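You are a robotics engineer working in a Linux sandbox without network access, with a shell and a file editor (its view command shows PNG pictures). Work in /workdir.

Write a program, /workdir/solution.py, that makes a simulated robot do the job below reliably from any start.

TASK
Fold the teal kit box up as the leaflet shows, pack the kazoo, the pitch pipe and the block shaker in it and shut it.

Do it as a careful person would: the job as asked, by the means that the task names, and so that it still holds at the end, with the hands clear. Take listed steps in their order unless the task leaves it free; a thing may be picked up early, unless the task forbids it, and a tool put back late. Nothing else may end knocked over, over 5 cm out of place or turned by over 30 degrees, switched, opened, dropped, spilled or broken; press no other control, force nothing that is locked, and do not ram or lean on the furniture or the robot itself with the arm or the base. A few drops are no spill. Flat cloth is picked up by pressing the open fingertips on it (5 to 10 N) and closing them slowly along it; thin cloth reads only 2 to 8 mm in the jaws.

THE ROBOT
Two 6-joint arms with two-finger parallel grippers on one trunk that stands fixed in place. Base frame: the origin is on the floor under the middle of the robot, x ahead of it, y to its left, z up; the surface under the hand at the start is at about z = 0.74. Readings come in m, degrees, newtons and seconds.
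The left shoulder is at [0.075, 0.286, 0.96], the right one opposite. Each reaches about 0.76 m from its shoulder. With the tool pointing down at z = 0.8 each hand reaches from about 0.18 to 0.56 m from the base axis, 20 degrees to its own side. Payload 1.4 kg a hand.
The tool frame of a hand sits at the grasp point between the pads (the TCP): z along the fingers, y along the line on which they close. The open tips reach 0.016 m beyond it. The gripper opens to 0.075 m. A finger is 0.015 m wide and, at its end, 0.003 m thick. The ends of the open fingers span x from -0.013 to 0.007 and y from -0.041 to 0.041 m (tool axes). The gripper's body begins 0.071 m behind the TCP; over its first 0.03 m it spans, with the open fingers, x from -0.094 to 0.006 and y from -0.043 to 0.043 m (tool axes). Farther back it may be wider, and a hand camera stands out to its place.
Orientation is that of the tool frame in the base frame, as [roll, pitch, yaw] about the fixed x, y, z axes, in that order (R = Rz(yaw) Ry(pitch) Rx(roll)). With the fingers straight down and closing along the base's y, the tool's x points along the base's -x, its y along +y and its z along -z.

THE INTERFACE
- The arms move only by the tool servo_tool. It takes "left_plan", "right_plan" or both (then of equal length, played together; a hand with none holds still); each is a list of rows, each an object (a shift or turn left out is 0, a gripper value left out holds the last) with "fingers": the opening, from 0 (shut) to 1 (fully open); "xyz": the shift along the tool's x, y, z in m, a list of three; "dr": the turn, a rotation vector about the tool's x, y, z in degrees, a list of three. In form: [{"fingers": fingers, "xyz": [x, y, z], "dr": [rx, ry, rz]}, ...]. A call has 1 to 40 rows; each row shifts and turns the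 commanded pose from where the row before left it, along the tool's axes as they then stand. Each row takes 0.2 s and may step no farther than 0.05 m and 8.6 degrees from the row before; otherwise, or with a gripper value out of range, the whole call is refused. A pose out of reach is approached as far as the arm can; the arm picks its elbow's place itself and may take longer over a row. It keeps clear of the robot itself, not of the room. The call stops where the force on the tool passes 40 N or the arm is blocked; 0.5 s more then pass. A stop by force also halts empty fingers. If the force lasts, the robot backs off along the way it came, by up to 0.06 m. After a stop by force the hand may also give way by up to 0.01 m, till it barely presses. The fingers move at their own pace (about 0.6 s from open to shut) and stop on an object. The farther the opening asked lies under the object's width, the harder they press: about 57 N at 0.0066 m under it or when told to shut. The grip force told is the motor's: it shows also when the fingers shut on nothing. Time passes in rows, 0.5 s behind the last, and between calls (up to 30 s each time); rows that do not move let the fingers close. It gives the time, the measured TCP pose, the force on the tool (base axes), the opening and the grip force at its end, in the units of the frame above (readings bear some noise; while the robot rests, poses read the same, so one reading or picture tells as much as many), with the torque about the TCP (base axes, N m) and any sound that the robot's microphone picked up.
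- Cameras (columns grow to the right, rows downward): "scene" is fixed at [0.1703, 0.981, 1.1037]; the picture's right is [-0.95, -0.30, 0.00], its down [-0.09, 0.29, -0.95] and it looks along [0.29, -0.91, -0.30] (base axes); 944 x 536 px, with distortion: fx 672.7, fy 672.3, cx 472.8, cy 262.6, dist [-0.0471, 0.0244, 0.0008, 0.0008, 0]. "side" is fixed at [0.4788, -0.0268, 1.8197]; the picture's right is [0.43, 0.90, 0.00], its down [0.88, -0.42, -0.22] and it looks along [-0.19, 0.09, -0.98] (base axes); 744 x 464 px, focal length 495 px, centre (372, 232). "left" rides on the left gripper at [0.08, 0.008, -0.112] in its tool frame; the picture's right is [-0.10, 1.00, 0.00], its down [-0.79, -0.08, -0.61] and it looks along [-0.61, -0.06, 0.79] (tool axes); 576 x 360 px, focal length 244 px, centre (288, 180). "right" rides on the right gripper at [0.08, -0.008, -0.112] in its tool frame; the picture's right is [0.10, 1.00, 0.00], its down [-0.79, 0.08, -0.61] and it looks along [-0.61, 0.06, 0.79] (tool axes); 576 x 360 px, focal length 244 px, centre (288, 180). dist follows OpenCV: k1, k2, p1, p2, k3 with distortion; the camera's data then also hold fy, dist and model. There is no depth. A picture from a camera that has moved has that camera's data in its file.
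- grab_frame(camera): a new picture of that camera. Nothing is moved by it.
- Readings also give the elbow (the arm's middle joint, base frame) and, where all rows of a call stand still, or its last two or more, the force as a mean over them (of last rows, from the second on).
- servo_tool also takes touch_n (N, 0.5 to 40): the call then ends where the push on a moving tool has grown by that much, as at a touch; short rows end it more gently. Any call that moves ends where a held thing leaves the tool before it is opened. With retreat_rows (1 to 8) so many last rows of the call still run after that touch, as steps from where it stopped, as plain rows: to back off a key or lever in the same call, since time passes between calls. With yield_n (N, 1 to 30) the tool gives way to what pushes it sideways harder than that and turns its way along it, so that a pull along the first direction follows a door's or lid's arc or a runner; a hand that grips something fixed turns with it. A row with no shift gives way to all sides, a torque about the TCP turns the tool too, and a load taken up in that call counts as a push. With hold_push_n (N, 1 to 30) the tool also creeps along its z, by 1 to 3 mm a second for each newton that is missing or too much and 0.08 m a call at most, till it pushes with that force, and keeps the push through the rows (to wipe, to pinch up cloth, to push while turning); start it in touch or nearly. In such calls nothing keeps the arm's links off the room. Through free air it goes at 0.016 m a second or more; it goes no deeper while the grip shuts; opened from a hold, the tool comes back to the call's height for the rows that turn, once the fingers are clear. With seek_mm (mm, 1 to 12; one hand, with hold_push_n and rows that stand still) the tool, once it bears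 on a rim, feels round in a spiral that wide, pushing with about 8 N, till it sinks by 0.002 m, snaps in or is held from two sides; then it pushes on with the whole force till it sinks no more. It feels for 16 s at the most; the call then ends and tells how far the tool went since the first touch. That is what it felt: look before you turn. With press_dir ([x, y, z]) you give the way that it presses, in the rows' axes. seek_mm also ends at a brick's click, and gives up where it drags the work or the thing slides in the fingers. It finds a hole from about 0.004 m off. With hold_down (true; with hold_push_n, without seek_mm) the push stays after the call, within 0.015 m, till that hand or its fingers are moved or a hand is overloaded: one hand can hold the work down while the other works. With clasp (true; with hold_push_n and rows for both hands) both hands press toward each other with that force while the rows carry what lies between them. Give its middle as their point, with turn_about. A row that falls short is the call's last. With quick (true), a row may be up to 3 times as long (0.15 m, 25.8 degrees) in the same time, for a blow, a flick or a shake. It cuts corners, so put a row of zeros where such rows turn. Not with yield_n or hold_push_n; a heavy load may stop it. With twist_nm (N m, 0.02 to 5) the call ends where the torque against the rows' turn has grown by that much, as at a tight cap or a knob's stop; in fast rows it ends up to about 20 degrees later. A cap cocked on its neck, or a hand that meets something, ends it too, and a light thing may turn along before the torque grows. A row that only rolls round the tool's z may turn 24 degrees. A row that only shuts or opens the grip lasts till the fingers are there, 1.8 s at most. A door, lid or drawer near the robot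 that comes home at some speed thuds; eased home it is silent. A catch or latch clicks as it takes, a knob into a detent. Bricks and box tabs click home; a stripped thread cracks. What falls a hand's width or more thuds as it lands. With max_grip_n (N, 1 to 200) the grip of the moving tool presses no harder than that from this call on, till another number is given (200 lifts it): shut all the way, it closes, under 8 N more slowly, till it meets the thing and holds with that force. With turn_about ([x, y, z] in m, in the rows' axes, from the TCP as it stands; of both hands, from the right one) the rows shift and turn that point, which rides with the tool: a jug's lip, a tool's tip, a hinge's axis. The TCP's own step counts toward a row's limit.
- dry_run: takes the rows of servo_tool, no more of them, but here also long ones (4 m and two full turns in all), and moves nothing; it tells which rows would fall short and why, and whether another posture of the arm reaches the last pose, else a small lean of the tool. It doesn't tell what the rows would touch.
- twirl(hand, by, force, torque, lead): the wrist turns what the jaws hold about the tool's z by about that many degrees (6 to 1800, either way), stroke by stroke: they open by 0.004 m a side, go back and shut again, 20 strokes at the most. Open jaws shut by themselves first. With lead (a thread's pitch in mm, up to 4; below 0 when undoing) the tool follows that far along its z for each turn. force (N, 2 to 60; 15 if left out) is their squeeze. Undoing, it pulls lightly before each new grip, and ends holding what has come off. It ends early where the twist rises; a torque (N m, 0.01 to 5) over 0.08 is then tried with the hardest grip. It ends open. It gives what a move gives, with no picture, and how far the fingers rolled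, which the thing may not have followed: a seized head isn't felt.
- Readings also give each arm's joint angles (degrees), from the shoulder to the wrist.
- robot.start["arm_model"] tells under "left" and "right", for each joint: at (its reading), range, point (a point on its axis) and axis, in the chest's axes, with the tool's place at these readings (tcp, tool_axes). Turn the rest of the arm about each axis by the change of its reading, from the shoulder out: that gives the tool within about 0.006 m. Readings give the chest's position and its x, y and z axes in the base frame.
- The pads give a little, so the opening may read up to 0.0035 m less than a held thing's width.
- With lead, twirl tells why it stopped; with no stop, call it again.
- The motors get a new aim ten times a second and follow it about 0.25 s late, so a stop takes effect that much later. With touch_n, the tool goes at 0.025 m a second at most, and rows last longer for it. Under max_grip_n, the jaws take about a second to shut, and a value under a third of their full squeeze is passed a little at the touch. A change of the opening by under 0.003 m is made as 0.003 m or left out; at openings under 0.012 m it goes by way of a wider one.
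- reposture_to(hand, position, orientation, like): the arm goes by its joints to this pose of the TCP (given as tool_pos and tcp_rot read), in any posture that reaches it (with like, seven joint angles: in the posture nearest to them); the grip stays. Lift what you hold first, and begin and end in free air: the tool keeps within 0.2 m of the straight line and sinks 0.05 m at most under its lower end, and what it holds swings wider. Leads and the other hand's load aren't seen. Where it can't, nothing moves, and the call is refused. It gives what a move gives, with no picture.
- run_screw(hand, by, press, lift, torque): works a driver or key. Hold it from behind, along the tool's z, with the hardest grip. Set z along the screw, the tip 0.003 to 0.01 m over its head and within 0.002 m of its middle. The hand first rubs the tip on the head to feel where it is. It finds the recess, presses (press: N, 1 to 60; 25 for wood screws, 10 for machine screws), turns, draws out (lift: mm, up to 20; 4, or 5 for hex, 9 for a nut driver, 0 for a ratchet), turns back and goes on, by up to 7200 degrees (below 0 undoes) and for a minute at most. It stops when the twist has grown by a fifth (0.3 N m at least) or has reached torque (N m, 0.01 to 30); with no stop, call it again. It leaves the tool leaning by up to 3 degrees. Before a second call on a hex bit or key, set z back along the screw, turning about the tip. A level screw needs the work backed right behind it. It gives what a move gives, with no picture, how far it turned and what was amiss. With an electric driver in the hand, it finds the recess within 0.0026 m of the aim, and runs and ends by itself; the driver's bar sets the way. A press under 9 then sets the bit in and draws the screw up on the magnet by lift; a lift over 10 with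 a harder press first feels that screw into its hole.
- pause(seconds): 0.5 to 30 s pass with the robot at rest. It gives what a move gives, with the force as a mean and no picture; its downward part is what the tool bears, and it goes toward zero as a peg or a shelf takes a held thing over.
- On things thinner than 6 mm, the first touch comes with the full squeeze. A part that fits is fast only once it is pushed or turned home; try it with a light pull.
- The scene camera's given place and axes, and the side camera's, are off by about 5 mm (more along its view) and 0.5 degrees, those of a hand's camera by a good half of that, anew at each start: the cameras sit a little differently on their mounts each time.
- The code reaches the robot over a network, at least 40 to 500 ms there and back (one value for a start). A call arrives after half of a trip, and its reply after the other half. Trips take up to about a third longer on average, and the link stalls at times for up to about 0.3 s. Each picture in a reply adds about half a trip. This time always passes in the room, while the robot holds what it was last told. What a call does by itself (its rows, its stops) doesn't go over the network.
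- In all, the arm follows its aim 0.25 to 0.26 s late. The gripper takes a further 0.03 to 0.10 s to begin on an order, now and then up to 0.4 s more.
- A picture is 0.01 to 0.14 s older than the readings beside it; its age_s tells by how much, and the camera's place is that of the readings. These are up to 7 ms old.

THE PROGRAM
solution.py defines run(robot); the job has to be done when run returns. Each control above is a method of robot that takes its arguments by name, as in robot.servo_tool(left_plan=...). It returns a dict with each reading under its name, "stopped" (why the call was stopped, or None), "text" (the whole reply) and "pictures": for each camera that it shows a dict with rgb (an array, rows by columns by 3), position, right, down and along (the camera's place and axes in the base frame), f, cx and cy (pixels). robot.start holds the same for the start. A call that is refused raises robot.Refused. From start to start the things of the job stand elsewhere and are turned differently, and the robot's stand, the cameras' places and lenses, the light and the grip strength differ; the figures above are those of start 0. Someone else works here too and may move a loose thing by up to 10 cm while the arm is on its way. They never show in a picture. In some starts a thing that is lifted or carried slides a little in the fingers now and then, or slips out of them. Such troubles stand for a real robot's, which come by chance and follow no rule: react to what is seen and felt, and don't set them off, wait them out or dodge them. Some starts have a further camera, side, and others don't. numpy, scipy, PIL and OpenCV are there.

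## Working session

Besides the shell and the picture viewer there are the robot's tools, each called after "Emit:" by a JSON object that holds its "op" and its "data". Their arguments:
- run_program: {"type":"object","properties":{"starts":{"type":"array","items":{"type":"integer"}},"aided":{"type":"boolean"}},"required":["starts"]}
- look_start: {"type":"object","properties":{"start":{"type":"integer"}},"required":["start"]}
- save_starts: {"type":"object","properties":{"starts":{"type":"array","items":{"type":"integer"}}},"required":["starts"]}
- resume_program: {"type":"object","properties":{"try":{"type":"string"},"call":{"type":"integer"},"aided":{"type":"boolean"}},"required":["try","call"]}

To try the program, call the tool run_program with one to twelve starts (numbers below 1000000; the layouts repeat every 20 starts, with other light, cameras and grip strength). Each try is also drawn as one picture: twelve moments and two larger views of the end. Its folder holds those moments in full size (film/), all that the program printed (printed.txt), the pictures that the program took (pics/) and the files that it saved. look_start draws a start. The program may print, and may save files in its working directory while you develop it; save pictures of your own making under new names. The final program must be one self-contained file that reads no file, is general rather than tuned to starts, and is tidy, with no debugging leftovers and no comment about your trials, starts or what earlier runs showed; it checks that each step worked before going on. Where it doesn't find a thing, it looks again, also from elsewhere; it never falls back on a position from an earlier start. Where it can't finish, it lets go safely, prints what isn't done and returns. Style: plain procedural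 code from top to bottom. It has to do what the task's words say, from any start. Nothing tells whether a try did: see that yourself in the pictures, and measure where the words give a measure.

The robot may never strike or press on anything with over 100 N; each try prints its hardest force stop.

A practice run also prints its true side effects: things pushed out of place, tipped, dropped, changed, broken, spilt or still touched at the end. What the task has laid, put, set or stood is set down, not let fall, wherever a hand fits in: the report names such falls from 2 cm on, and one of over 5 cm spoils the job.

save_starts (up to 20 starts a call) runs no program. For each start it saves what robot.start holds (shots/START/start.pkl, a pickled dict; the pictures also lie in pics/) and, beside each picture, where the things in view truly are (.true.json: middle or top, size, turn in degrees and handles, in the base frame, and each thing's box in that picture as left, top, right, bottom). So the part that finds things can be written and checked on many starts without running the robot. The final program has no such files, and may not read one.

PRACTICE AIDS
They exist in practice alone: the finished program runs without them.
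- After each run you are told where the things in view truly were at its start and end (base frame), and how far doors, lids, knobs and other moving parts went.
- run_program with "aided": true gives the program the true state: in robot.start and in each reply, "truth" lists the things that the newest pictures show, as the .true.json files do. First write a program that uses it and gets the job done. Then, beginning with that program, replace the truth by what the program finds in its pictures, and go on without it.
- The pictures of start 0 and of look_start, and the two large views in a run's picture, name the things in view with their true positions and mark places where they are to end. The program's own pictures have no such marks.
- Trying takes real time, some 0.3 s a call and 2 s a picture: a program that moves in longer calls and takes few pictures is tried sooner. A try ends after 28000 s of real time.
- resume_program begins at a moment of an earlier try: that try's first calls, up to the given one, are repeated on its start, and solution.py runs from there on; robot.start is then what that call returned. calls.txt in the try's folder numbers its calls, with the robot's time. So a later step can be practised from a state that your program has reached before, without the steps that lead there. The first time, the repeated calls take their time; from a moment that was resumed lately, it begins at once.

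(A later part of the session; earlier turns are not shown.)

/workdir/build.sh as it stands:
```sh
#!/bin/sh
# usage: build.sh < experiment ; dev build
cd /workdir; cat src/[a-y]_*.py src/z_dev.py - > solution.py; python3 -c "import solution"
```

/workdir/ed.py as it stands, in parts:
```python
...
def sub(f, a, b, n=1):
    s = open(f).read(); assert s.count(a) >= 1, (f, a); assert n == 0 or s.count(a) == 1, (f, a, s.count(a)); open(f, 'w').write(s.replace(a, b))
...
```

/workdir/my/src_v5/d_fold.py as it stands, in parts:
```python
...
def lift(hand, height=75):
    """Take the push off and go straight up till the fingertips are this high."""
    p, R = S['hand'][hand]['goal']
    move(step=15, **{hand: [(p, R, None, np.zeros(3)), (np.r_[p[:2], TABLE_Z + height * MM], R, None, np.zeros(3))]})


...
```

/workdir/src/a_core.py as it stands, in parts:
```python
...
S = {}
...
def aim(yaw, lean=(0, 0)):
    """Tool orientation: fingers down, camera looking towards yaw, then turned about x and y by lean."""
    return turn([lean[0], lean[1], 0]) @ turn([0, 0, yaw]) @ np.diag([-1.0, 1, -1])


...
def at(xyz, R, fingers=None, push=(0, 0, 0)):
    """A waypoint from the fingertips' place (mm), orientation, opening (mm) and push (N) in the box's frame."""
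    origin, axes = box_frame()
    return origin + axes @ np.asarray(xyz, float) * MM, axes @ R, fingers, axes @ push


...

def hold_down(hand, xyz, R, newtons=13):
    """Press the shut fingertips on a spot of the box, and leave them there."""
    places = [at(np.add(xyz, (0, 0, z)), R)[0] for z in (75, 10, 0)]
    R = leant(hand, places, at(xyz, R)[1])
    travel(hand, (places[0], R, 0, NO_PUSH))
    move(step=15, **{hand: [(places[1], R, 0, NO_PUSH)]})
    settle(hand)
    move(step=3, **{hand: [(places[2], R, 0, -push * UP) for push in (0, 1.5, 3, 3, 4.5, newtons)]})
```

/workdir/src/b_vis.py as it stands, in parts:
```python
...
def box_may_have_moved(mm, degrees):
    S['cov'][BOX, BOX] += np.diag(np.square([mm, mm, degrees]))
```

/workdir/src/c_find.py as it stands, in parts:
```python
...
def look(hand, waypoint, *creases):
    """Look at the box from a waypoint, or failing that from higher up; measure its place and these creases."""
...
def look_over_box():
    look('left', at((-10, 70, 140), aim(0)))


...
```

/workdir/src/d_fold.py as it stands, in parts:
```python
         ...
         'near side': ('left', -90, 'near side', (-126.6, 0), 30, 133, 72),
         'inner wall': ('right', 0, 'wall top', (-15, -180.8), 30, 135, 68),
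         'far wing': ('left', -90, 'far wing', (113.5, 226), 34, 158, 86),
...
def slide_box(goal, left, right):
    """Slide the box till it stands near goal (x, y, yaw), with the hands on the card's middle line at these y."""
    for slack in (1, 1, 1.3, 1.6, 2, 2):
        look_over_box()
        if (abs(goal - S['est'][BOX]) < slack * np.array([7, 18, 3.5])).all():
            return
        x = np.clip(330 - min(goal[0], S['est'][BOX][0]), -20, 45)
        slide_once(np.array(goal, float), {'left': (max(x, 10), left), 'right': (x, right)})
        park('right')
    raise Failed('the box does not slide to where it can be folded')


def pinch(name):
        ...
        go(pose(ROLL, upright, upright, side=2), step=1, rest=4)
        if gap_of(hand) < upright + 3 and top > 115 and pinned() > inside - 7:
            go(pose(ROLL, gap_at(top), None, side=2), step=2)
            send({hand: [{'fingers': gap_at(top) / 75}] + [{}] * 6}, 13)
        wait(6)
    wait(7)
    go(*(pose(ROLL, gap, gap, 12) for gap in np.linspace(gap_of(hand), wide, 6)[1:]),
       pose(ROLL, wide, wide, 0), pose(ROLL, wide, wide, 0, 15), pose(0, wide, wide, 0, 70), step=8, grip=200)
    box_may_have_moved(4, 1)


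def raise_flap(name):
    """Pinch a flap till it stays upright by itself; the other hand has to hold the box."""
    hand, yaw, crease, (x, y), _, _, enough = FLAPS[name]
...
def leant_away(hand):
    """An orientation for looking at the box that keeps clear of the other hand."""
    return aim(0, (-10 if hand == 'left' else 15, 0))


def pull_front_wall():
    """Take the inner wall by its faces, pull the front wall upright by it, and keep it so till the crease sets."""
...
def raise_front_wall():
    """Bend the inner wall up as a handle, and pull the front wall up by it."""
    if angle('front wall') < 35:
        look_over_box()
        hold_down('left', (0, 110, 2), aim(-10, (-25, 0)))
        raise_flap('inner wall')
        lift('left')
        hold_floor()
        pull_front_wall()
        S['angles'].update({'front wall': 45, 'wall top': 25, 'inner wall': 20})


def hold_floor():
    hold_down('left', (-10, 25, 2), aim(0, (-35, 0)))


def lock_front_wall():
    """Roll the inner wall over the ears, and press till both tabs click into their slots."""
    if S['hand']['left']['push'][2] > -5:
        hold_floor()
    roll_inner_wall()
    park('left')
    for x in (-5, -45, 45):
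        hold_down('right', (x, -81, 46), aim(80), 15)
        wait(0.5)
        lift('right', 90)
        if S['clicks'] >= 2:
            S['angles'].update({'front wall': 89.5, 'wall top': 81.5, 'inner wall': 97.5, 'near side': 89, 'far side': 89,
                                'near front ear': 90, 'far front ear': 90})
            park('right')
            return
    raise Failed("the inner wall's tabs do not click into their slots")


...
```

```bash
cd /workdir && cat > /tmp/e1.py <<'EOF'
exec(open('/workdir/ed.py').read())
sub(F, "'inner wall': ('right', 0, 'wall top'", "'inner wall': ('left', 0, 'wall top'")
sub(F, """    box_may_have_moved(4, 1)


def raise_flap(name):
    \"\"\"Pinch a flap till it stays upright by itself; the other hand has to hold the box.\"\"\"""",
"""    box_may_have_moved(*((4, 1) if holds('right') else (12, 3)))


def raise_flap(name):
    \"\"\"Pinch a flap till it stays upright by itself.\"\"\"""")
sub(F, """        look_over_box()
        hold_down('left', (0, 110, 2), aim(-10, (-25, 0)))
        raise_flap('inner wall')
        lift('left')
        hold_floor()
        pull_front_wall()""", """        raise_flap('inner wall')
        hold_floor()
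        look('right', at((0, -170, 120), aim(30, (15, 0))), 'wall top')
        pull_front_wall()""")
sub(F, "    if S['hand']['left']['push'][2] > -5:\n", "    if not holds('left'):\n")
sub(A, """def hold_down(hand, xyz""", """def holds(hand):
    return S['hand'][hand]['push'][2] < -5


def hold_down(hand, xyz""")
EOF
python3 /tmp/e1.py; grep -n "look('right'" my/src_v6/d_fold.py; cat ed.py; time python3 kin.py 40
```

```text
225:    look('right', at((0, -110, 110), leant_away('right')))
237:    look('right', at((-15, -160, 100), leant_away('right')), 'wall top')
A, B, C, F, P, M, Z = ['/workdir/src/' + x for x in ('a_core.py', 'b_vis.py', 'c_find.py', 'd_fold.py', 'e_pack.py', 'f_main.py', 'z_dev.py')]
def sub(f, a, b, n=1):
    s = open(f).read(); assert s.count(a) >= 1, (f, a); assert n == 0 or s.count(a) == 1, (f, a, s.count(a)); open(f, 'w').write(s.replace(a, b))
def put(f, name, text):
    """replace a top-level def"""
    import re
    s = open(f).read(); m = re.search(r'^def ' + name + r'\(.*?(?=^\S|\Z)', s[:], re.S | re.M)
    i = s.index('def ' + name + '(') if s.startswith('def ' + name + '(') else s.index('\ndef ' + name + '(') + 1
    m = re.search(r'\n\n\n(?=\S)', s[i:]); j = i + m.start() + 3 if m else len(s)
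    open(f, 'w').write(s[:i] + (text.strip('\n') + ('\n\n\n' if m else '\n') if text.strip() else '') + s[j:])
0 391 1401s x>0.251 dry50 aside pitc[ 380. -260.   16.]; aside bloc[ 320. -340.   39.]; slide[365. 100.]; slide[375.  30.]; OK
1 411 1456s x>0.229 dry112 slide[317. 100.]; slide[341. 100.]; slide[329.  30.]; slide[369.  30.]; aside pitc[ 400. -260.   11.]; aside kazo[ 400. -260.   17.]; OK
2 381 1363s x>0.253 dry37 aside bloc[ 400. -260.   17.]; slide[365. 100.]; slide[375.  30.]; OK
3 400 1425s x>0.213 dry92 slide[324. 100.]; slide[348. 100.]; slide[336.  30.]; slide[375.  30.]; aside kazo[ 400. -260.   12.]; OK
4 382 1363s x>0.253 dry41 slide[365. 100.]; slide[375.  30.]; aside kazo[ 400. -260.    6.]; OK
5 399 1430s x>0.231 dry55 aside pitc[ 400. -260.   16.]; slide[347. 100.]; slide[365. 100.]; slide[359.  30.]; slide[375.  30.]; OK
6 392 1396s x>0.253 dry40 aside kazo[ 400. -260.   11.]; slide[365. 100.]; slide[375.  30.]; aside bloc[ 400. -260.   45.]; OK
7 399 1421s x>0.242 dry68 aside kazo[ 400. -260.    5.]; slide[330. 100.]; slide[354. 100.]; slide[342.  30.]; slide[375.  30.]; OK
8 402 1414s x>0.253 dry61 aside kazo[ 400. -260.    7.]; aside pitc[ 330. -330.   40.]; slide[365. 100.]; slide[375.  30.]; aside pitc[ 330. -330.    9.]; OK
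9 383 1376s x>0.246 dry40 slide[365. 100.]; slide[375.  30.]; aside kazo[ 400. -260.    6.]; OK
10 402 1415s x>0.253 dry64 aside bloc[ 400. -260.   15.]; aside pitc[ 330. -330.   38.]; slide[365. 100.]; slide[375.  30.]; aside pitc[ 330. -330.    9.]; OK
11 382 1369s x>0.253 dry50 slide[365. 100.]; slide[375.  30.]; aside kazo[ 380. -280.    4.]; OK
12 391 1403s x>0.253 dry62 aside pitc[ 400. -260.    5.]; aside bloc[ 330. -330.   39.]; slide[365. 100.]; slide[375.  30.]; OK
13 362 1310s x>0.246 dry29 slide[375.  30.]; OK
14 381 1368s x>0.253 dry43 aside pitc[ 380. -260.    4.]; slide[365. 100.]; slide[375.  30.]; OK
15 393 1388s x>0.244 dry61 slide[365. 100.]; slide[375.  30.]; aside pitc[ 360. -260.    9.]; aside bloc[ 400. -260.    5.]; OK
16 411 1449s x>0.203 dry107 slide[322. 100.]; slide[346. 100.]; slide[334.  30.]; slide[374.  30.]; aside pitc[ 400. -300.    4.]; aside kazo[ 400. -300.   17.]; OK
17 381 1372s x>0.253 dry46 aside pitc[ 380. -210.   15.]; slide[365. 100.]; slide[375.  30.]; OK
18 381 1366s x>0.253 dry33 aside bloc[ 440. -310.    6.]; slide[365. 100.]; slide[375.  30.]; OK
19 371 1350s x>0.253 dry25 slide[365. 100.]; slide[375.  30.]; OK
real	1m23.559s
user	1m23.669s
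sys	0m0.060s
```

```bash
cd /workdir && cat > /tmp/e1.py <<'EOF'
exec(open('/workdir/ed.py').read())
sub(F, "look('right', at((0, -170, 120), aim(30, (15, 0))), 'wall top')", "look('right', at((-15, -160, 100), leant_away('right')), 'wall top')")
EOF
python3 /tmp/e1.py; echo 'def exp(robot): go(robot)' | ./build.sh
```

```text
(no output)
```

Emit:
{"op": "run_program", "data": {"starts": [13,16,1,6,10,5], "aided": true}}

```text
start 13: the program ran to its end; ended at 965 s after 320 calls; force stops 0; side effects: none; picture: runs/058_start13/film.png
truly, at the start (base frame, m): teal kit box middle [0.365, 0.103, 0.741], turned -3.0 degrees; kazoo middle [0.323, -0.196, 0.753], turned 91.0 degrees; teal kit box inside top [0.365, 0.104, 0.743], turned -3.0 degrees; pitch pipe middle [0.555, -0.205, 0.749], turned 166.0 degrees; block shaker middle [0.412, -0.341, 0.755], turned -123.0 degrees; teal kit box left side middle [0.261, 0.108, 0.741], turned to 0.0 degrees (shut 90.0, open 0.0); teal kit box front wall middle [0.359, -0.007, 0.741], turned to -0.0 degrees (shut 90.0, open 0.0); teal kit box left front ear middle [0.255, -0.003, 0.741], turned to -0.0 degrees (shut 90.0, open 0.0); teal kit box wall top middle [0.357, -0.032, 0.741], turned to -0.0 degrees (shut 90.0, open 0.0); teal kit box inner wall middle [0.356, -0.058, 0.741], turned to 0.0 degrees (shut 90.0, open 0.0); teal kit box back wall middle [0.371, 0.212, 0.741], turned to -0.0 degrees (shut 90.0, open 0.0); teal kit box right side middle [0.469, 0.097, 0.741], turned to 0.0 degrees (shut 90.0, open 0.0); teal kit box left back ear middle [0.267, 0.217, 0.741], turned to 0.0 degrees (shut 90.0, open 0.0); teal kit box right front ear middle [0.462, -0.015, 0.741], turned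 to -0.0 degrees (shut 90.0, open 0.0); teal kit box right back ear middle [0.475, 0.205, 0.741], turned to 0.0 degrees (shut 90.0, open 0.0); leaflet middle [0.61, 0.089, 0.873], turned -91.0 degrees
truly, at the end (base frame, m): teal kit box middle [0.416, 0.121, 0.742], turned -11.0 degrees; kazoo middle [0.323, -0.196, 0.753], turned 91.0 degrees; teal kit box inside top [0.416, 0.122, 0.743], turned -11.0 degrees; pitch pipe middle [0.555, -0.205, 0.749], turned 166.0 degrees; block shaker middle [0.412, -0.341, 0.755], turned -123.0 degrees; yellow patch lead middle [0.345, -0.557, 0.743]; blue patch lead middle [0.265, -0.557, 0.743]; teal kit box left lid wing middle [0.365, 0.351, 0.742], turned to 0.0 degrees (shut 90.0, open 0.0); red patch lead middle [0.425, -0.557, 0.743]; teal kit box lid flap middle [0.477, 0.427, 0.742], turned to 0.0 degrees (shut 90.0, open 0.0); teal kit box lid middle [0.457, 0.33, 0.741], turned to 0.0 degrees (shut 90.0, open 0.0); teal kit box left back ear middle [0.37, 0.217, 0.77], turned to 83.9 degrees (shut 90.0, open 0.0); yellow patch plug middle [0.325, -0.662, 0.747], turned 171.0 degrees; blue patch plug middle [0.285, -0.662, 0.747], turned 12.0 degrees; yellow patch lead middle [0.505, -0.557, 0.743]; yellow patch plug middle [0.365, -0.662, 0.747], turned 14.0 degrees
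truly, parts that move: teal kit box left side turns from 90 (shut) to 0 (open) degrees: 0 at the start, 0 to 134.5 on the way, 73.9 at the end; teal kit box front wall turns from 90 (shut) to 0 (open) degrees: -0 at the start, -0.1 to 93.4 on the way, 18.9 at the end; teal kit box left front ear turns from 90 (shut) to 0 (open) degrees: -0 at the start, -0.6 to 139.8 on the way, 60.8 at the end; teal kit box wall top turns from 90 (shut) to 0 (open) degrees: -0 at the start, -0.2 to 26 on the way, 12.1 at the end; teal kit box inner wall turns from 90 (shut) to 0 (open) degrees: 0 at the start, -3.3 to 136.5 on the way, 34.4 at the end; teal kit box back wall turns from 90 (shut) to 0 (open) degrees: -0 at the start, -0.3 to 0.5 on the way, -0 at the end; teal kit box right side turns from 90 (shut) to 0 (open) degrees: 0 at the start, 0 to 124.5 on the way, 73.9 at the end; teal kit box left back ear turns from 90 (shut) to 0 (open) degrees: 0 at the start, -0.6 to 147 on the way, 83.9 at the end

start 16: the program ran to its end; ended at 1115 s after 451 calls; force stops 0; side effects: none; picture: runs/058_start16/film.png
truly, at the start (base frame, m): teal kit box middle [0.302, 0.129, 0.741], turned 3.0 degrees; kazoo middle [0.296, -0.254, 0.753], turned 32.0 degrees; teal kit box inside top [0.302, 0.131, 0.743], turned 3.0 degrees; pitch pipe middle [0.2, -0.14, 0.749], turned -154.0 degrees; block shaker middle [0.425, -0.207, 0.755], turned 19.0 degrees; teal kit box front wall middle [0.308, 0.02, 0.741], turned to -0.0 degrees (shut 90.0, open 0.0); teal kit box wall top middle [0.309, -0.006, 0.741], turned to -0.0 degrees (shut 90.0, open 0.0); teal kit box left front ear middle [0.204, 0.012, 0.741], turned to -0.0 degrees (shut 90.0, open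 0.0); teal kit box inner wall middle [0.311, -0.031, 0.741], turned to 0.0 degrees (shut 90.0, open 0.0); teal kit box left side middle [0.198, 0.123, 0.741], turned to 0.0 degrees (shut 90.0, open 0.0); teal kit box right front ear middle [0.412, 0.023, 0.741], turned to -0.0 degrees (shut 90.0, open 0.0); teal kit box right side middle [0.406, 0.135, 0.741], turned to 0.0 degrees (shut 90.0, open 0.0); teal kit box back wall middle [0.296, 0.238, 0.741], turned to -0.0 degrees (shut 90.0, open 0.0); teal kit box left back ear middle [0.192, 0.232, 0.741], turned to 0.0 degrees (shut 90.0, open 0.0); teal kit box right back ear middle [0.4, 0.243, 0.741], turned to 0.0 degrees (shut 90.0, open 0.0); leaflet middle [0.566, 0.144, 0.873], turned -85.0 degrees
truly, at the end (base frame, m): teal kit box middle [0.392, 0.141, 0.742], turned -5.0 degrees; kazoo middle [0.296, -0.254, 0.753], turned 32.0 degrees; teal kit box inside top [0.392, 0.143, 0.743], turned -5.0 degrees; pitch pipe middle [0.2, -0.14, 0.749], turned -154.0 degrees; block shaker middle [0.425, -0.207, 0.755], turned 19.0 degrees; teal kit box left lid wing middle [0.317, 0.365, 0.742], turned to 0.0 degrees (shut 90.0, open 0.0); yellow patch lead middle [0.295, -0.507, 0.743]; red patch lead middle [0.375, -0.507, 0.743]; blue patch lead middle [0.215, -0.507, 0.743]; teal kit box lid flap middle [0.42, 0.453, 0.742], turned to 0.0 degrees (shut 90.0, open 0.0); teal kit box lid middle [0.411, 0.354, 0.741], turned to 0.0 degrees (shut 90.0, open 0.0); teal kit box left back ear middle [0.337, 0.232, 0.77], turned to 85.3 degrees (shut 90.0, open 0.0); yellow patch lead middle [0.455, -0.507, 0.743]; yellow patch plug middle [0.315, -0.612, 0.747], turned 14.0 degrees; yellow patch plug middle [0.275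, -0.612, 0.747], turned 171.0 degrees; red patch plug middle [0.355, -0.612, 0.747], turned 128.0 degrees
truly, parts that move: teal kit box front wall turns from 90 (shut) to 0 (open) degrees: -0 at the start, -0.1 to 91.4 on the way, 32.4 at the end; teal kit box wall top turns from 90 (shut) to 0 (open) degrees: -0 at the start, -0.2 to 37.8 on the way, 16 at the end; teal kit box left front ear turns from 90 (shut) to 0 (open) degrees: -0 at the start, -1.1 to 141 on the way, 82.9 at the end; teal kit box inner wall turns from 90 (shut) to 0 (open) degrees: 0 at the start, -4.4 to 140.6 on the way, 74.2 at the end; teal kit box left side turns from 90 (shut) to 0 (open) degrees: 0 at the start, 0 to 134.8 on the way, 75.2 at the end; teal kit box right front ear turns from 90 (shut) to 0 (open) degrees: -0 at the start, -0 to 145.2 on the way, 86.1 at the end; teal kit box right side turns from 90 (shut) to 0 (open) degrees: 0 at the start, 0 to 133.3 on the way, 79.5 at the end; teal kit box back wall turns from 90 (shut) to 0 (open) degrees: -0 at the start, -0.3 to 0.1 on the way, -0 at the end

start 1: the program ran to its end; ended at 1161 s after 415 calls; force stops 0; side effects: none; picture: runs/058_start1/film.png
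truly, at the start (base frame, m): teal kit box middle [0.292, -0.078, 0.741], turned 6.0 degrees; kazoo middle [0.223, -0.314, 0.753], turned -73.0 degrees; teal kit box inside top [0.291, -0.076, 0.743], turned 6.0 degrees; pitch pipe middle [0.32, -0.317, 0.749], turned 89.0 degrees; block shaker middle [0.429, -0.406, 0.755], turned 8.0 degrees; teal kit box back wall middle [0.28, 0.031, 0.741], turned to -0.0 degrees (shut 90.0, open 0.0); teal kit box left back ear middle [0.177, 0.02, 0.741], turned to 0.0 degrees (shut 90.0, open 0.0); teal kit box inner wall middle [0.308, -0.237, 0.741], turned to 0.0 degrees (shut 90.0, open 0.0); teal kit box right back ear middle [0.384, 0.041, 0.741], turned to 0.0 degrees (shut 90.0, open 0.0); teal kit box left side middle [0.188, -0.088, 0.741], turned to 0.0 degrees (shut 90.0, open 0.0); teal kit box wall top middle [0.306, -0.212, 0.741], turned to -0.0 degrees (shut 90.0, open 0.0); teal kit box lid middle [0.269, 0.135, 0.741], turned to 0.0 degrees (shut 90.0, open 0.0); teal kit box right side middle [0.395, -0.067, 0.741], turned to 0.0 degrees (shut 90.0, open 0.0); teal kit box front wall middle [0.303, -0.186, 0.741], turned to -0.0 degrees (shut 90.0, open 0.0); teal kit box left lid wing middle [0.175, 0.128, 0.741], turned to 0.0 degrees (shut 90.0, open 0.0); teal kit box left front ear middle [0.2, -0.2, 0.741], turned to -0.0 degrees (shut 90.0, open 0.0)
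truly, at the end (base frame, m): teal kit box middle [0.391, 0.146, 0.742], turned -17.0 degrees; kazoo middle [0.223, -0.314, 0.753], turned -73.0 degrees; teal kit box inside top [0.391, 0.148, 0.743], turned -17.0 degrees; pitch pipe middle [0.32, -0.317, 0.749], turned 89.0 degrees; block shaker middle [0.429, -0.406, 0.755], turned 8.0 degrees; teal kit box left lid wing middle [0.366, 0.381, 0.742], turned to 0.0 degrees (shut 90.0, open 0.0); teal kit box left back ear middle [0.359, 0.246, 0.768], turned to 84.4 degrees (shut 90.0, open 0.0); teal kit box lid middle [0.455, 0.349, 0.741], turned to 0.1 degrees (shut 90.0, open 0.0); yellow patch lead middle [0.295, -0.607, 0.743]; teal kit box lid flap middle [0.485, 0.444, 0.742], turned to 0.0 degrees (shut 90.0, open 0.0); blue patch lead middle [0.215, -0.607, 0.743]; red patch lead middle [0.375, -0.607, 0.743]; teal kit box back wall middle [0.424, 0.25, 0.742], turned to -0.1 degrees (shut 90.0, open 0.0); teal kit box left side middle [0.31, 0.172, 0.764], turned to 80.6 degrees (shut 90.0, open 0.0); yellow patch lead middle [0.455, -0.607, 0.743]; teal kit box right back ear middle [0.478, 0.215, 0.768], turned to 70.5 degrees (shut 90.0, open 0.0)
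truly, parts that move: teal kit box back wall turns from 90 (shut) to 0 (open) degrees: -0 at the start, -0.4 to -0 on the way, -0.1 at the end; teal kit box left back ear turns from 90 (shut) to 0 (open) degrees: 0 at the start, -1.4 to 143.5 on the way, 84.4 at the end; teal kit box inner wall turns from 90 (shut) to 0 (open) degrees: 0 at the start, -6.3 to 131.7 on the way, 64.6 at the end; teal kit box right back ear turns from 90 (shut) to 0 (open) degrees: 0 at the start, 0 to 145.8 on the way, 70.5 at the end; teal kit box left side turns from 90 (shut) to 0 (open) degrees: 0 at the start, 0 to 135 on the way, 80.6 at the end; teal kit box wall top turns from 90 (shut) to 0 (open) degrees: -0 at the start, -4.2 to 42.4 on the way, 8.1 at the end; teal kit box lid turns from 90 (shut) to 0 (open) degrees: 0 at the start, 0 to 0.1 on the way, 0.1 at the end; teal kit box right side turns from 90 (shut) to 0 (open) degrees: 0 at the start, 0 to 134.1 on the way, 78.6 at the end

start 6: the program ran to its end; ended at 1007 s after 372 calls; force stops 1, the hardest at 40 N; side effects: none; picture: runs/058_start6/film.png
truly, at the start (base frame, m): teal kit box middle [0.482, 0.163, 0.741], turned 24.0 degrees; kazoo middle [0.415, -0.081, 0.753], turned -4.0 degrees; teal kit box inside top [0.482, 0.164, 0.743], turned 24.0 degrees; pitch pipe middle [0.545, -0.192, 0.749], turned -105.0 degrees; block shaker middle [0.706, -0.077, 0.755], turned 180.0 degrees; teal kit box left side middle [0.387, 0.12, 0.741], turned to 0.0 degrees (shut 90.0, open 0.0); teal kit box left back ear middle [0.343, 0.219, 0.741], turned to 0.0 degrees (shut 90.0, open 0.0); teal kit box left front ear middle [0.433, 0.018, 0.741], turned to -0.0 degrees (shut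 90.0, open 0.0); teal kit box back wall middle [0.437, 0.262, 0.741], turned to -0.0 degrees (shut 90.0, open 0.0); teal kit box front wall middle [0.527, 0.063, 0.741], turned to -0.0 degrees (shut 90.0, open 0.0); teal kit box left lid wing middle [0.307, 0.321, 0.741], turned to 0.0 degrees (shut 90.0, open 0.0); teal kit box wall top middle [0.538, 0.04, 0.741], turned to -0.0 degrees (shut 90.0, open 0.0); teal kit box inner wall middle [0.548, 0.016, 0.741], turned to 0.0 degrees (shut 90.0, open 0.0); teal kit box lid middle [0.394, 0.357, 0.741], turned to 0.0 degrees (shut 90.0, open 0.0); teal kit box right side middle [0.577, 0.206, 0.741], turned to 0.0 degrees (shut 90.0, open 0.0); teal kit box right back ear middle [0.532, 0.305, 0.741], turned to 0.0 degrees (shut 90.0, open 0.0)
truly, at the end (base frame, m): teal kit box middle [0.412, 0.097, 0.742], turned -17.0 degrees; kazoo middle [0.429, -0.259, 0.753], turned 13.0 degrees; teal kit box inside top [0.413, 0.098, 0.743], turned -17.0 degrees; pitch pipe middle [0.545, -0.192, 0.749], turned -105.0 degrees; block shaker middle [0.706, -0.077, 0.755], turned 180.0 degrees; blue patch lead middle [0.416, -0.457, 0.743]; teal kit box left lid wing middle [0.384, 0.331, 0.742], turned to 0.0 degrees (shut 90.0, open 0.0); blue patch plug middle [0.395, -0.562, 0.747], turned 111.0 degrees; blue patch plug middle [0.435, -0.562, 0.747], turned 12.0 degrees; yellow patch lead middle [0.495, -0.456, 0.743]; teal kit box lid flap middle [0.502, 0.396, 0.742], turned to 0.0 degrees (shut 90.0, open 0.0); teal kit box left back ear middle [0.378, 0.197, 0.769], turned to 84.0 degrees (shut 90.0, open 0.0); teal kit box lid middle [0.473, 0.301, 0.741], turned to 0.0 degrees (shut 90.0, open 0.0); yellow patch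 plug middle [0.475, -0.562, 0.747], turned 171.0 degrees; yellow patch plug middle [0.515, -0.562, 0.747], turned 14.0 degrees; teal kit box back wall middle [0.443, 0.201, 0.742], turned to -0.0 degrees (shut 90.0, open 0.0)
truly, parts that move: teal kit box left side turns from 90 (shut) to 0 (open) degrees: 0 at the start, 0 to 134.6 on the way, 77.4 at the end; teal kit box left back ear turns from 90 (shut) to 0 (open) degrees: 0 at the start, -0.8 to 143 on the way, 84 at the end; teal kit box left front ear turns from 90 (shut) to 0 (open) degrees: -0 at the start, -0.8 to 139.5 on the way, 81.3 at the end; teal kit box back wall turns from 90 (shut) to 0 (open) degrees: -0 at the start, -0.1 to -0 on the way, -0 at the end; teal kit box front wall turns from 90 (shut) to 0 (open) degrees: -0 at the start, -0.1 to 91.6 on the way, 14.8 at the end; teal kit box left lid wing turns from 90 (shut) to 0 (open) degrees: 0 at the start, 0 to 0 on the way, 0 at the end; teal kit box wall top turns from 90 (shut) to 0 (open) degrees: -0 at the start, -0.2 to 156 on the way, 88.7 at the end; teal kit box inner wall turns from 90 (shut) to 0 (open) degrees: 0 at the start, -1.2 to 20.7 on the way, 5.8 at the end

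start 10: the program ran to its end; ended at 1169 s after 467 calls; force stops 0; side effects: none; picture: runs/058_start10/film.png
truly, at the start (base frame, m): teal kit box middle [0.384, 0.251, 0.741], turned -10.0 degrees; kazoo middle [0.447, -0.129, 0.753], turned -170.0 degrees; teal kit box inside top [0.385, 0.253, 0.743], turned -10.0 degrees; pitch pipe middle [0.426, -0.013, 0.749], turned -10.0 degrees; block shaker middle [0.29, -0.006, 0.755], turned 150.0 degrees; teal kit box left side middle [0.282, 0.269, 0.741], turned to 0.0 degrees (shut 90.0, open 0.0); teal kit box left front ear middle [0.263, 0.159, 0.741], turned to -0.0 degrees (shut 90.0, open 0.0); teal kit box front wall middle [0.365, 0.143, 0.741], turned to -0.0 degrees (shut 90.0, open 0.0); teal kit box wall top middle [0.361, 0.118, 0.741], turned to -0.0 degrees (shut 90.0, open 0.0); teal kit box inner wall middle [0.357, 0.093, 0.741], turned to 0.0 degrees (shut 90.0, open 0.0); teal kit box left back ear middle [0.301, 0.376, 0.741], turned to 0.0 degrees (shut 90.0, open 0.0); teal kit box back wall middle [0.403, 0.359, 0.741], turned to -0.0 degrees (shut 90.0, open 0.0); blue patch lead middle [0.316, -0.407, 0.743]; teal kit box right side middle [0.487, 0.233, 0.741], turned to 0.0 degrees (shut 90.0, open 0.0); teal kit box right front ear middle [0.467, 0.123, 0.741], turned to -0.0 degrees (shut 90.0, open 0.0); blue patch plug middle [0.295, -0.512, 0.747], turned 111.0 degrees
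truly, at the end (base frame, m): teal kit box middle [0.431, 0.132, 0.742], turned -13.0 degrees; kazoo middle [0.447, -0.129, 0.753], turned -170.0 degrees; teal kit box inside top [0.431, 0.134, 0.743], turned -13.0 degrees; pitch pipe middle [0.34, -0.187, 0.749], turned -40.0 degrees; block shaker middle [0.4, -0.272, 0.755], turned 57.0 degrees; blue patch lead middle [0.316, -0.407, 0.743]; blue patch plug middle [0.295, -0.512, 0.747], turned 111.0 degrees; blue patch plug middle [0.335, -0.512, 0.747], turned 12.0 degrees; yellow patch lead middle [0.395, -0.406, 0.743]; yellow patch plug middle [0.375, -0.512, 0.747], turned 171.0 degrees; yellow patch plug middle [0.415, -0.512, 0.747], turned 14.0 degrees; teal kit box left lid wing middle [0.386, 0.364, 0.742], turned to 0.0 degrees (shut 90.0, open 0.0); red patch plug middle [0.455, -0.512, 0.747], turned 128.0 degrees; red patch lead middle [0.475, -0.407, 0.743]; teal kit box left back ear middle [0.384, 0.231, 0.772], turned to 84.3 degrees (shut 90.0, open 0.0); red patch plug middle [0.495, -0.512, 0.747], turned 130.0 degrees
truly, parts that move: teal kit box left side turns from 90 (shut) to 0 (open) degrees: 0 at the start, 0 to 131.7 on the way, 67.4 at the end; teal kit box left front ear turns from 90 (shut) to 0 (open) degrees: -0 at the start, -0 to 141.1 on the way, 84.1 at the end; teal kit box front wall turns from 90 (shut) to 0 (open) degrees: -0 at the start, -0.1 to 92.2 on the way, 13.5 at the end; teal kit box wall top turns from 90 (shut) to 0 (open) degrees: -0 at the start, -0.2 to 156.7 on the way, 88.7 at the end; teal kit box inner wall turns from 90 (shut) to 0 (open) degrees: 0 at the start, -1.3 to 18.3 on the way, 5.4 at the end; teal kit box left back ear turns from 90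 (shut) to 0 (open) degrees: 0 at the start, -1 to 143.4 on the way, 84.3 at the end; teal kit box back wall turns from 90 (shut) to 0 (open) degrees: -0 at the start, -0.1 to 0.1 on the way, 0 at the end; teal kit box right side turns from 90 (shut) to 0 (open) degrees: 0 at the start, 0 to 122.3 on the way, 72.6 at the end

start 5: the program ran to its end; ended at 926 s after 298 calls; force stops 1, the hardest at 40 N; side effects: none; picture: runs/058_start5/film.png
truly, at the start (base frame, m): teal kit box middle [0.29, 0.202, 0.741], turned 29.0 degrees; kazoo middle [0.502, -0.173, 0.753], turned -157.0 degrees; teal kit box inside top [0.289, 0.204, 0.743], turned 29.0 degrees; pitch pipe middle [0.234, -0.122, 0.749], turned 150.0 degrees; block shaker middle [0.548, -0.045, 0.755], turned -26.0 degrees; teal kit box front wall middle [0.343, 0.106, 0.741], turned to -0.0 degrees (shut 90.0, open 0.0); teal kit box wall top middle [0.355, 0.084, 0.741], turned to -0.0 degrees (shut 90.0, open 0.0); teal kit box left front ear middle [0.253, 0.054, 0.741], turned to -0.0 degrees (shut 90.0, open 0.0); teal kit box left side middle [0.199, 0.152, 0.741], turned to 0.0 degrees (shut 90.0, open 0.0); teal kit box inner wall middle [0.368, 0.061, 0.741], turned to 0.0 degrees (shut 90.0, open 0.0); teal kit box right front ear middle [0.435, 0.155, 0.741], turned to -0.0 degrees (shut 90.0, open 0.0); teal kit box right side middle [0.381, 0.252, 0.741], turned to 0.0 degrees (shut 90.0, open 0.0); teal kit box back wall middle [0.237, 0.298, 0.741], turned to -0.0 degrees (shut 90.0, open 0.0); teal kit box left back ear middle [0.147, 0.247, 0.741], turned to 0.0 degrees (shut 90.0, open 0.0); teal kit box right back ear middle [0.329, 0.348, 0.741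], turned to 0.0 degrees (shut 90.0, open 0.0); yellow patch lead middle [0.345, -0.407, 0.743]
truly, at the end (base frame, m): teal kit box middle [0.405, 0.163, 0.742], turned -9.0 degrees; kazoo middle [0.502, -0.173, 0.753], turned -157.0 degrees; teal kit box inside top [0.405, 0.165, 0.743], turned -9.0 degrees; pitch pipe middle [0.234, -0.122, 0.749], turned 150.0 degrees; block shaker middle [0.548, -0.045, 0.755], turned -26.0 degrees; yellow patch lead middle [0.345, -0.407, 0.743]; blue patch lead middle [0.265, -0.407, 0.743]; teal kit box left lid wing middle [0.346, 0.392, 0.742], turned to 0.0 degrees (shut 90.0, open 0.0); yellow patch plug middle [0.325, -0.512, 0.747], turned 171.0 degrees; blue patch plug middle [0.285, -0.512, 0.747], turned 12.0 degrees; yellow patch plug middle [0.365, -0.512, 0.747], turned 14.0 degrees; blue patch plug middle [0.245, -0.512, 0.747], turned 111.0 degrees; red patch lead middle [0.425, -0.407, 0.743]; red patch plug middle [0.405, -0.512, 0.747], turned 128.0 degrees; teal kit box left back ear middle [0.355, 0.257, 0.771], turned to 86.5 degrees (shut 90.0, open 0.0); teal kit box lid middle [0.438, 0.374, 0.742], turned to -0.0 degrees (shut 90.0, open 0.0)
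truly, parts that move: teal kit box front wall turns from 90 (shut) to 0 (open) degrees: -0 at the start, -0.1 to 3.3 on the way, -0 at the end; teal kit box wall top turns from 90 (shut) to 0 (open) degrees: -0 at the start, -0.2 to 26.1 on the way, 11.5 at the end; teal kit box left front ear turns from 90 (shut) to 0 (open) degrees: -0 at the start, -0 to 140.6 on the way, 76.7 at the end; teal kit box left side turns from 90 (shut) to 0 (open) degrees: 0 at the start, 0 to 131.5 on the way, 72.5 at the end; teal kit box inner wall turns from 90 (shut) to 0 (open) degrees: 0 at the start, 0 to 117.3 on the way, 69 at the end; teal kit box right front ear turns from 90 (shut) to 0 (open) degrees: -0 at the start, -0 to 145.6 on the way, 86.6 at the end; teal kit box right side turns from 90 (shut) to 0 (open) degrees: 0 at the start, 0 to 134 on the way, 79.9 at the end; teal kit box back wall turns from 90 (shut) to 0 (open) degrees: -0 at the start, -0.1 to -0 on the way, 0 at the end
```

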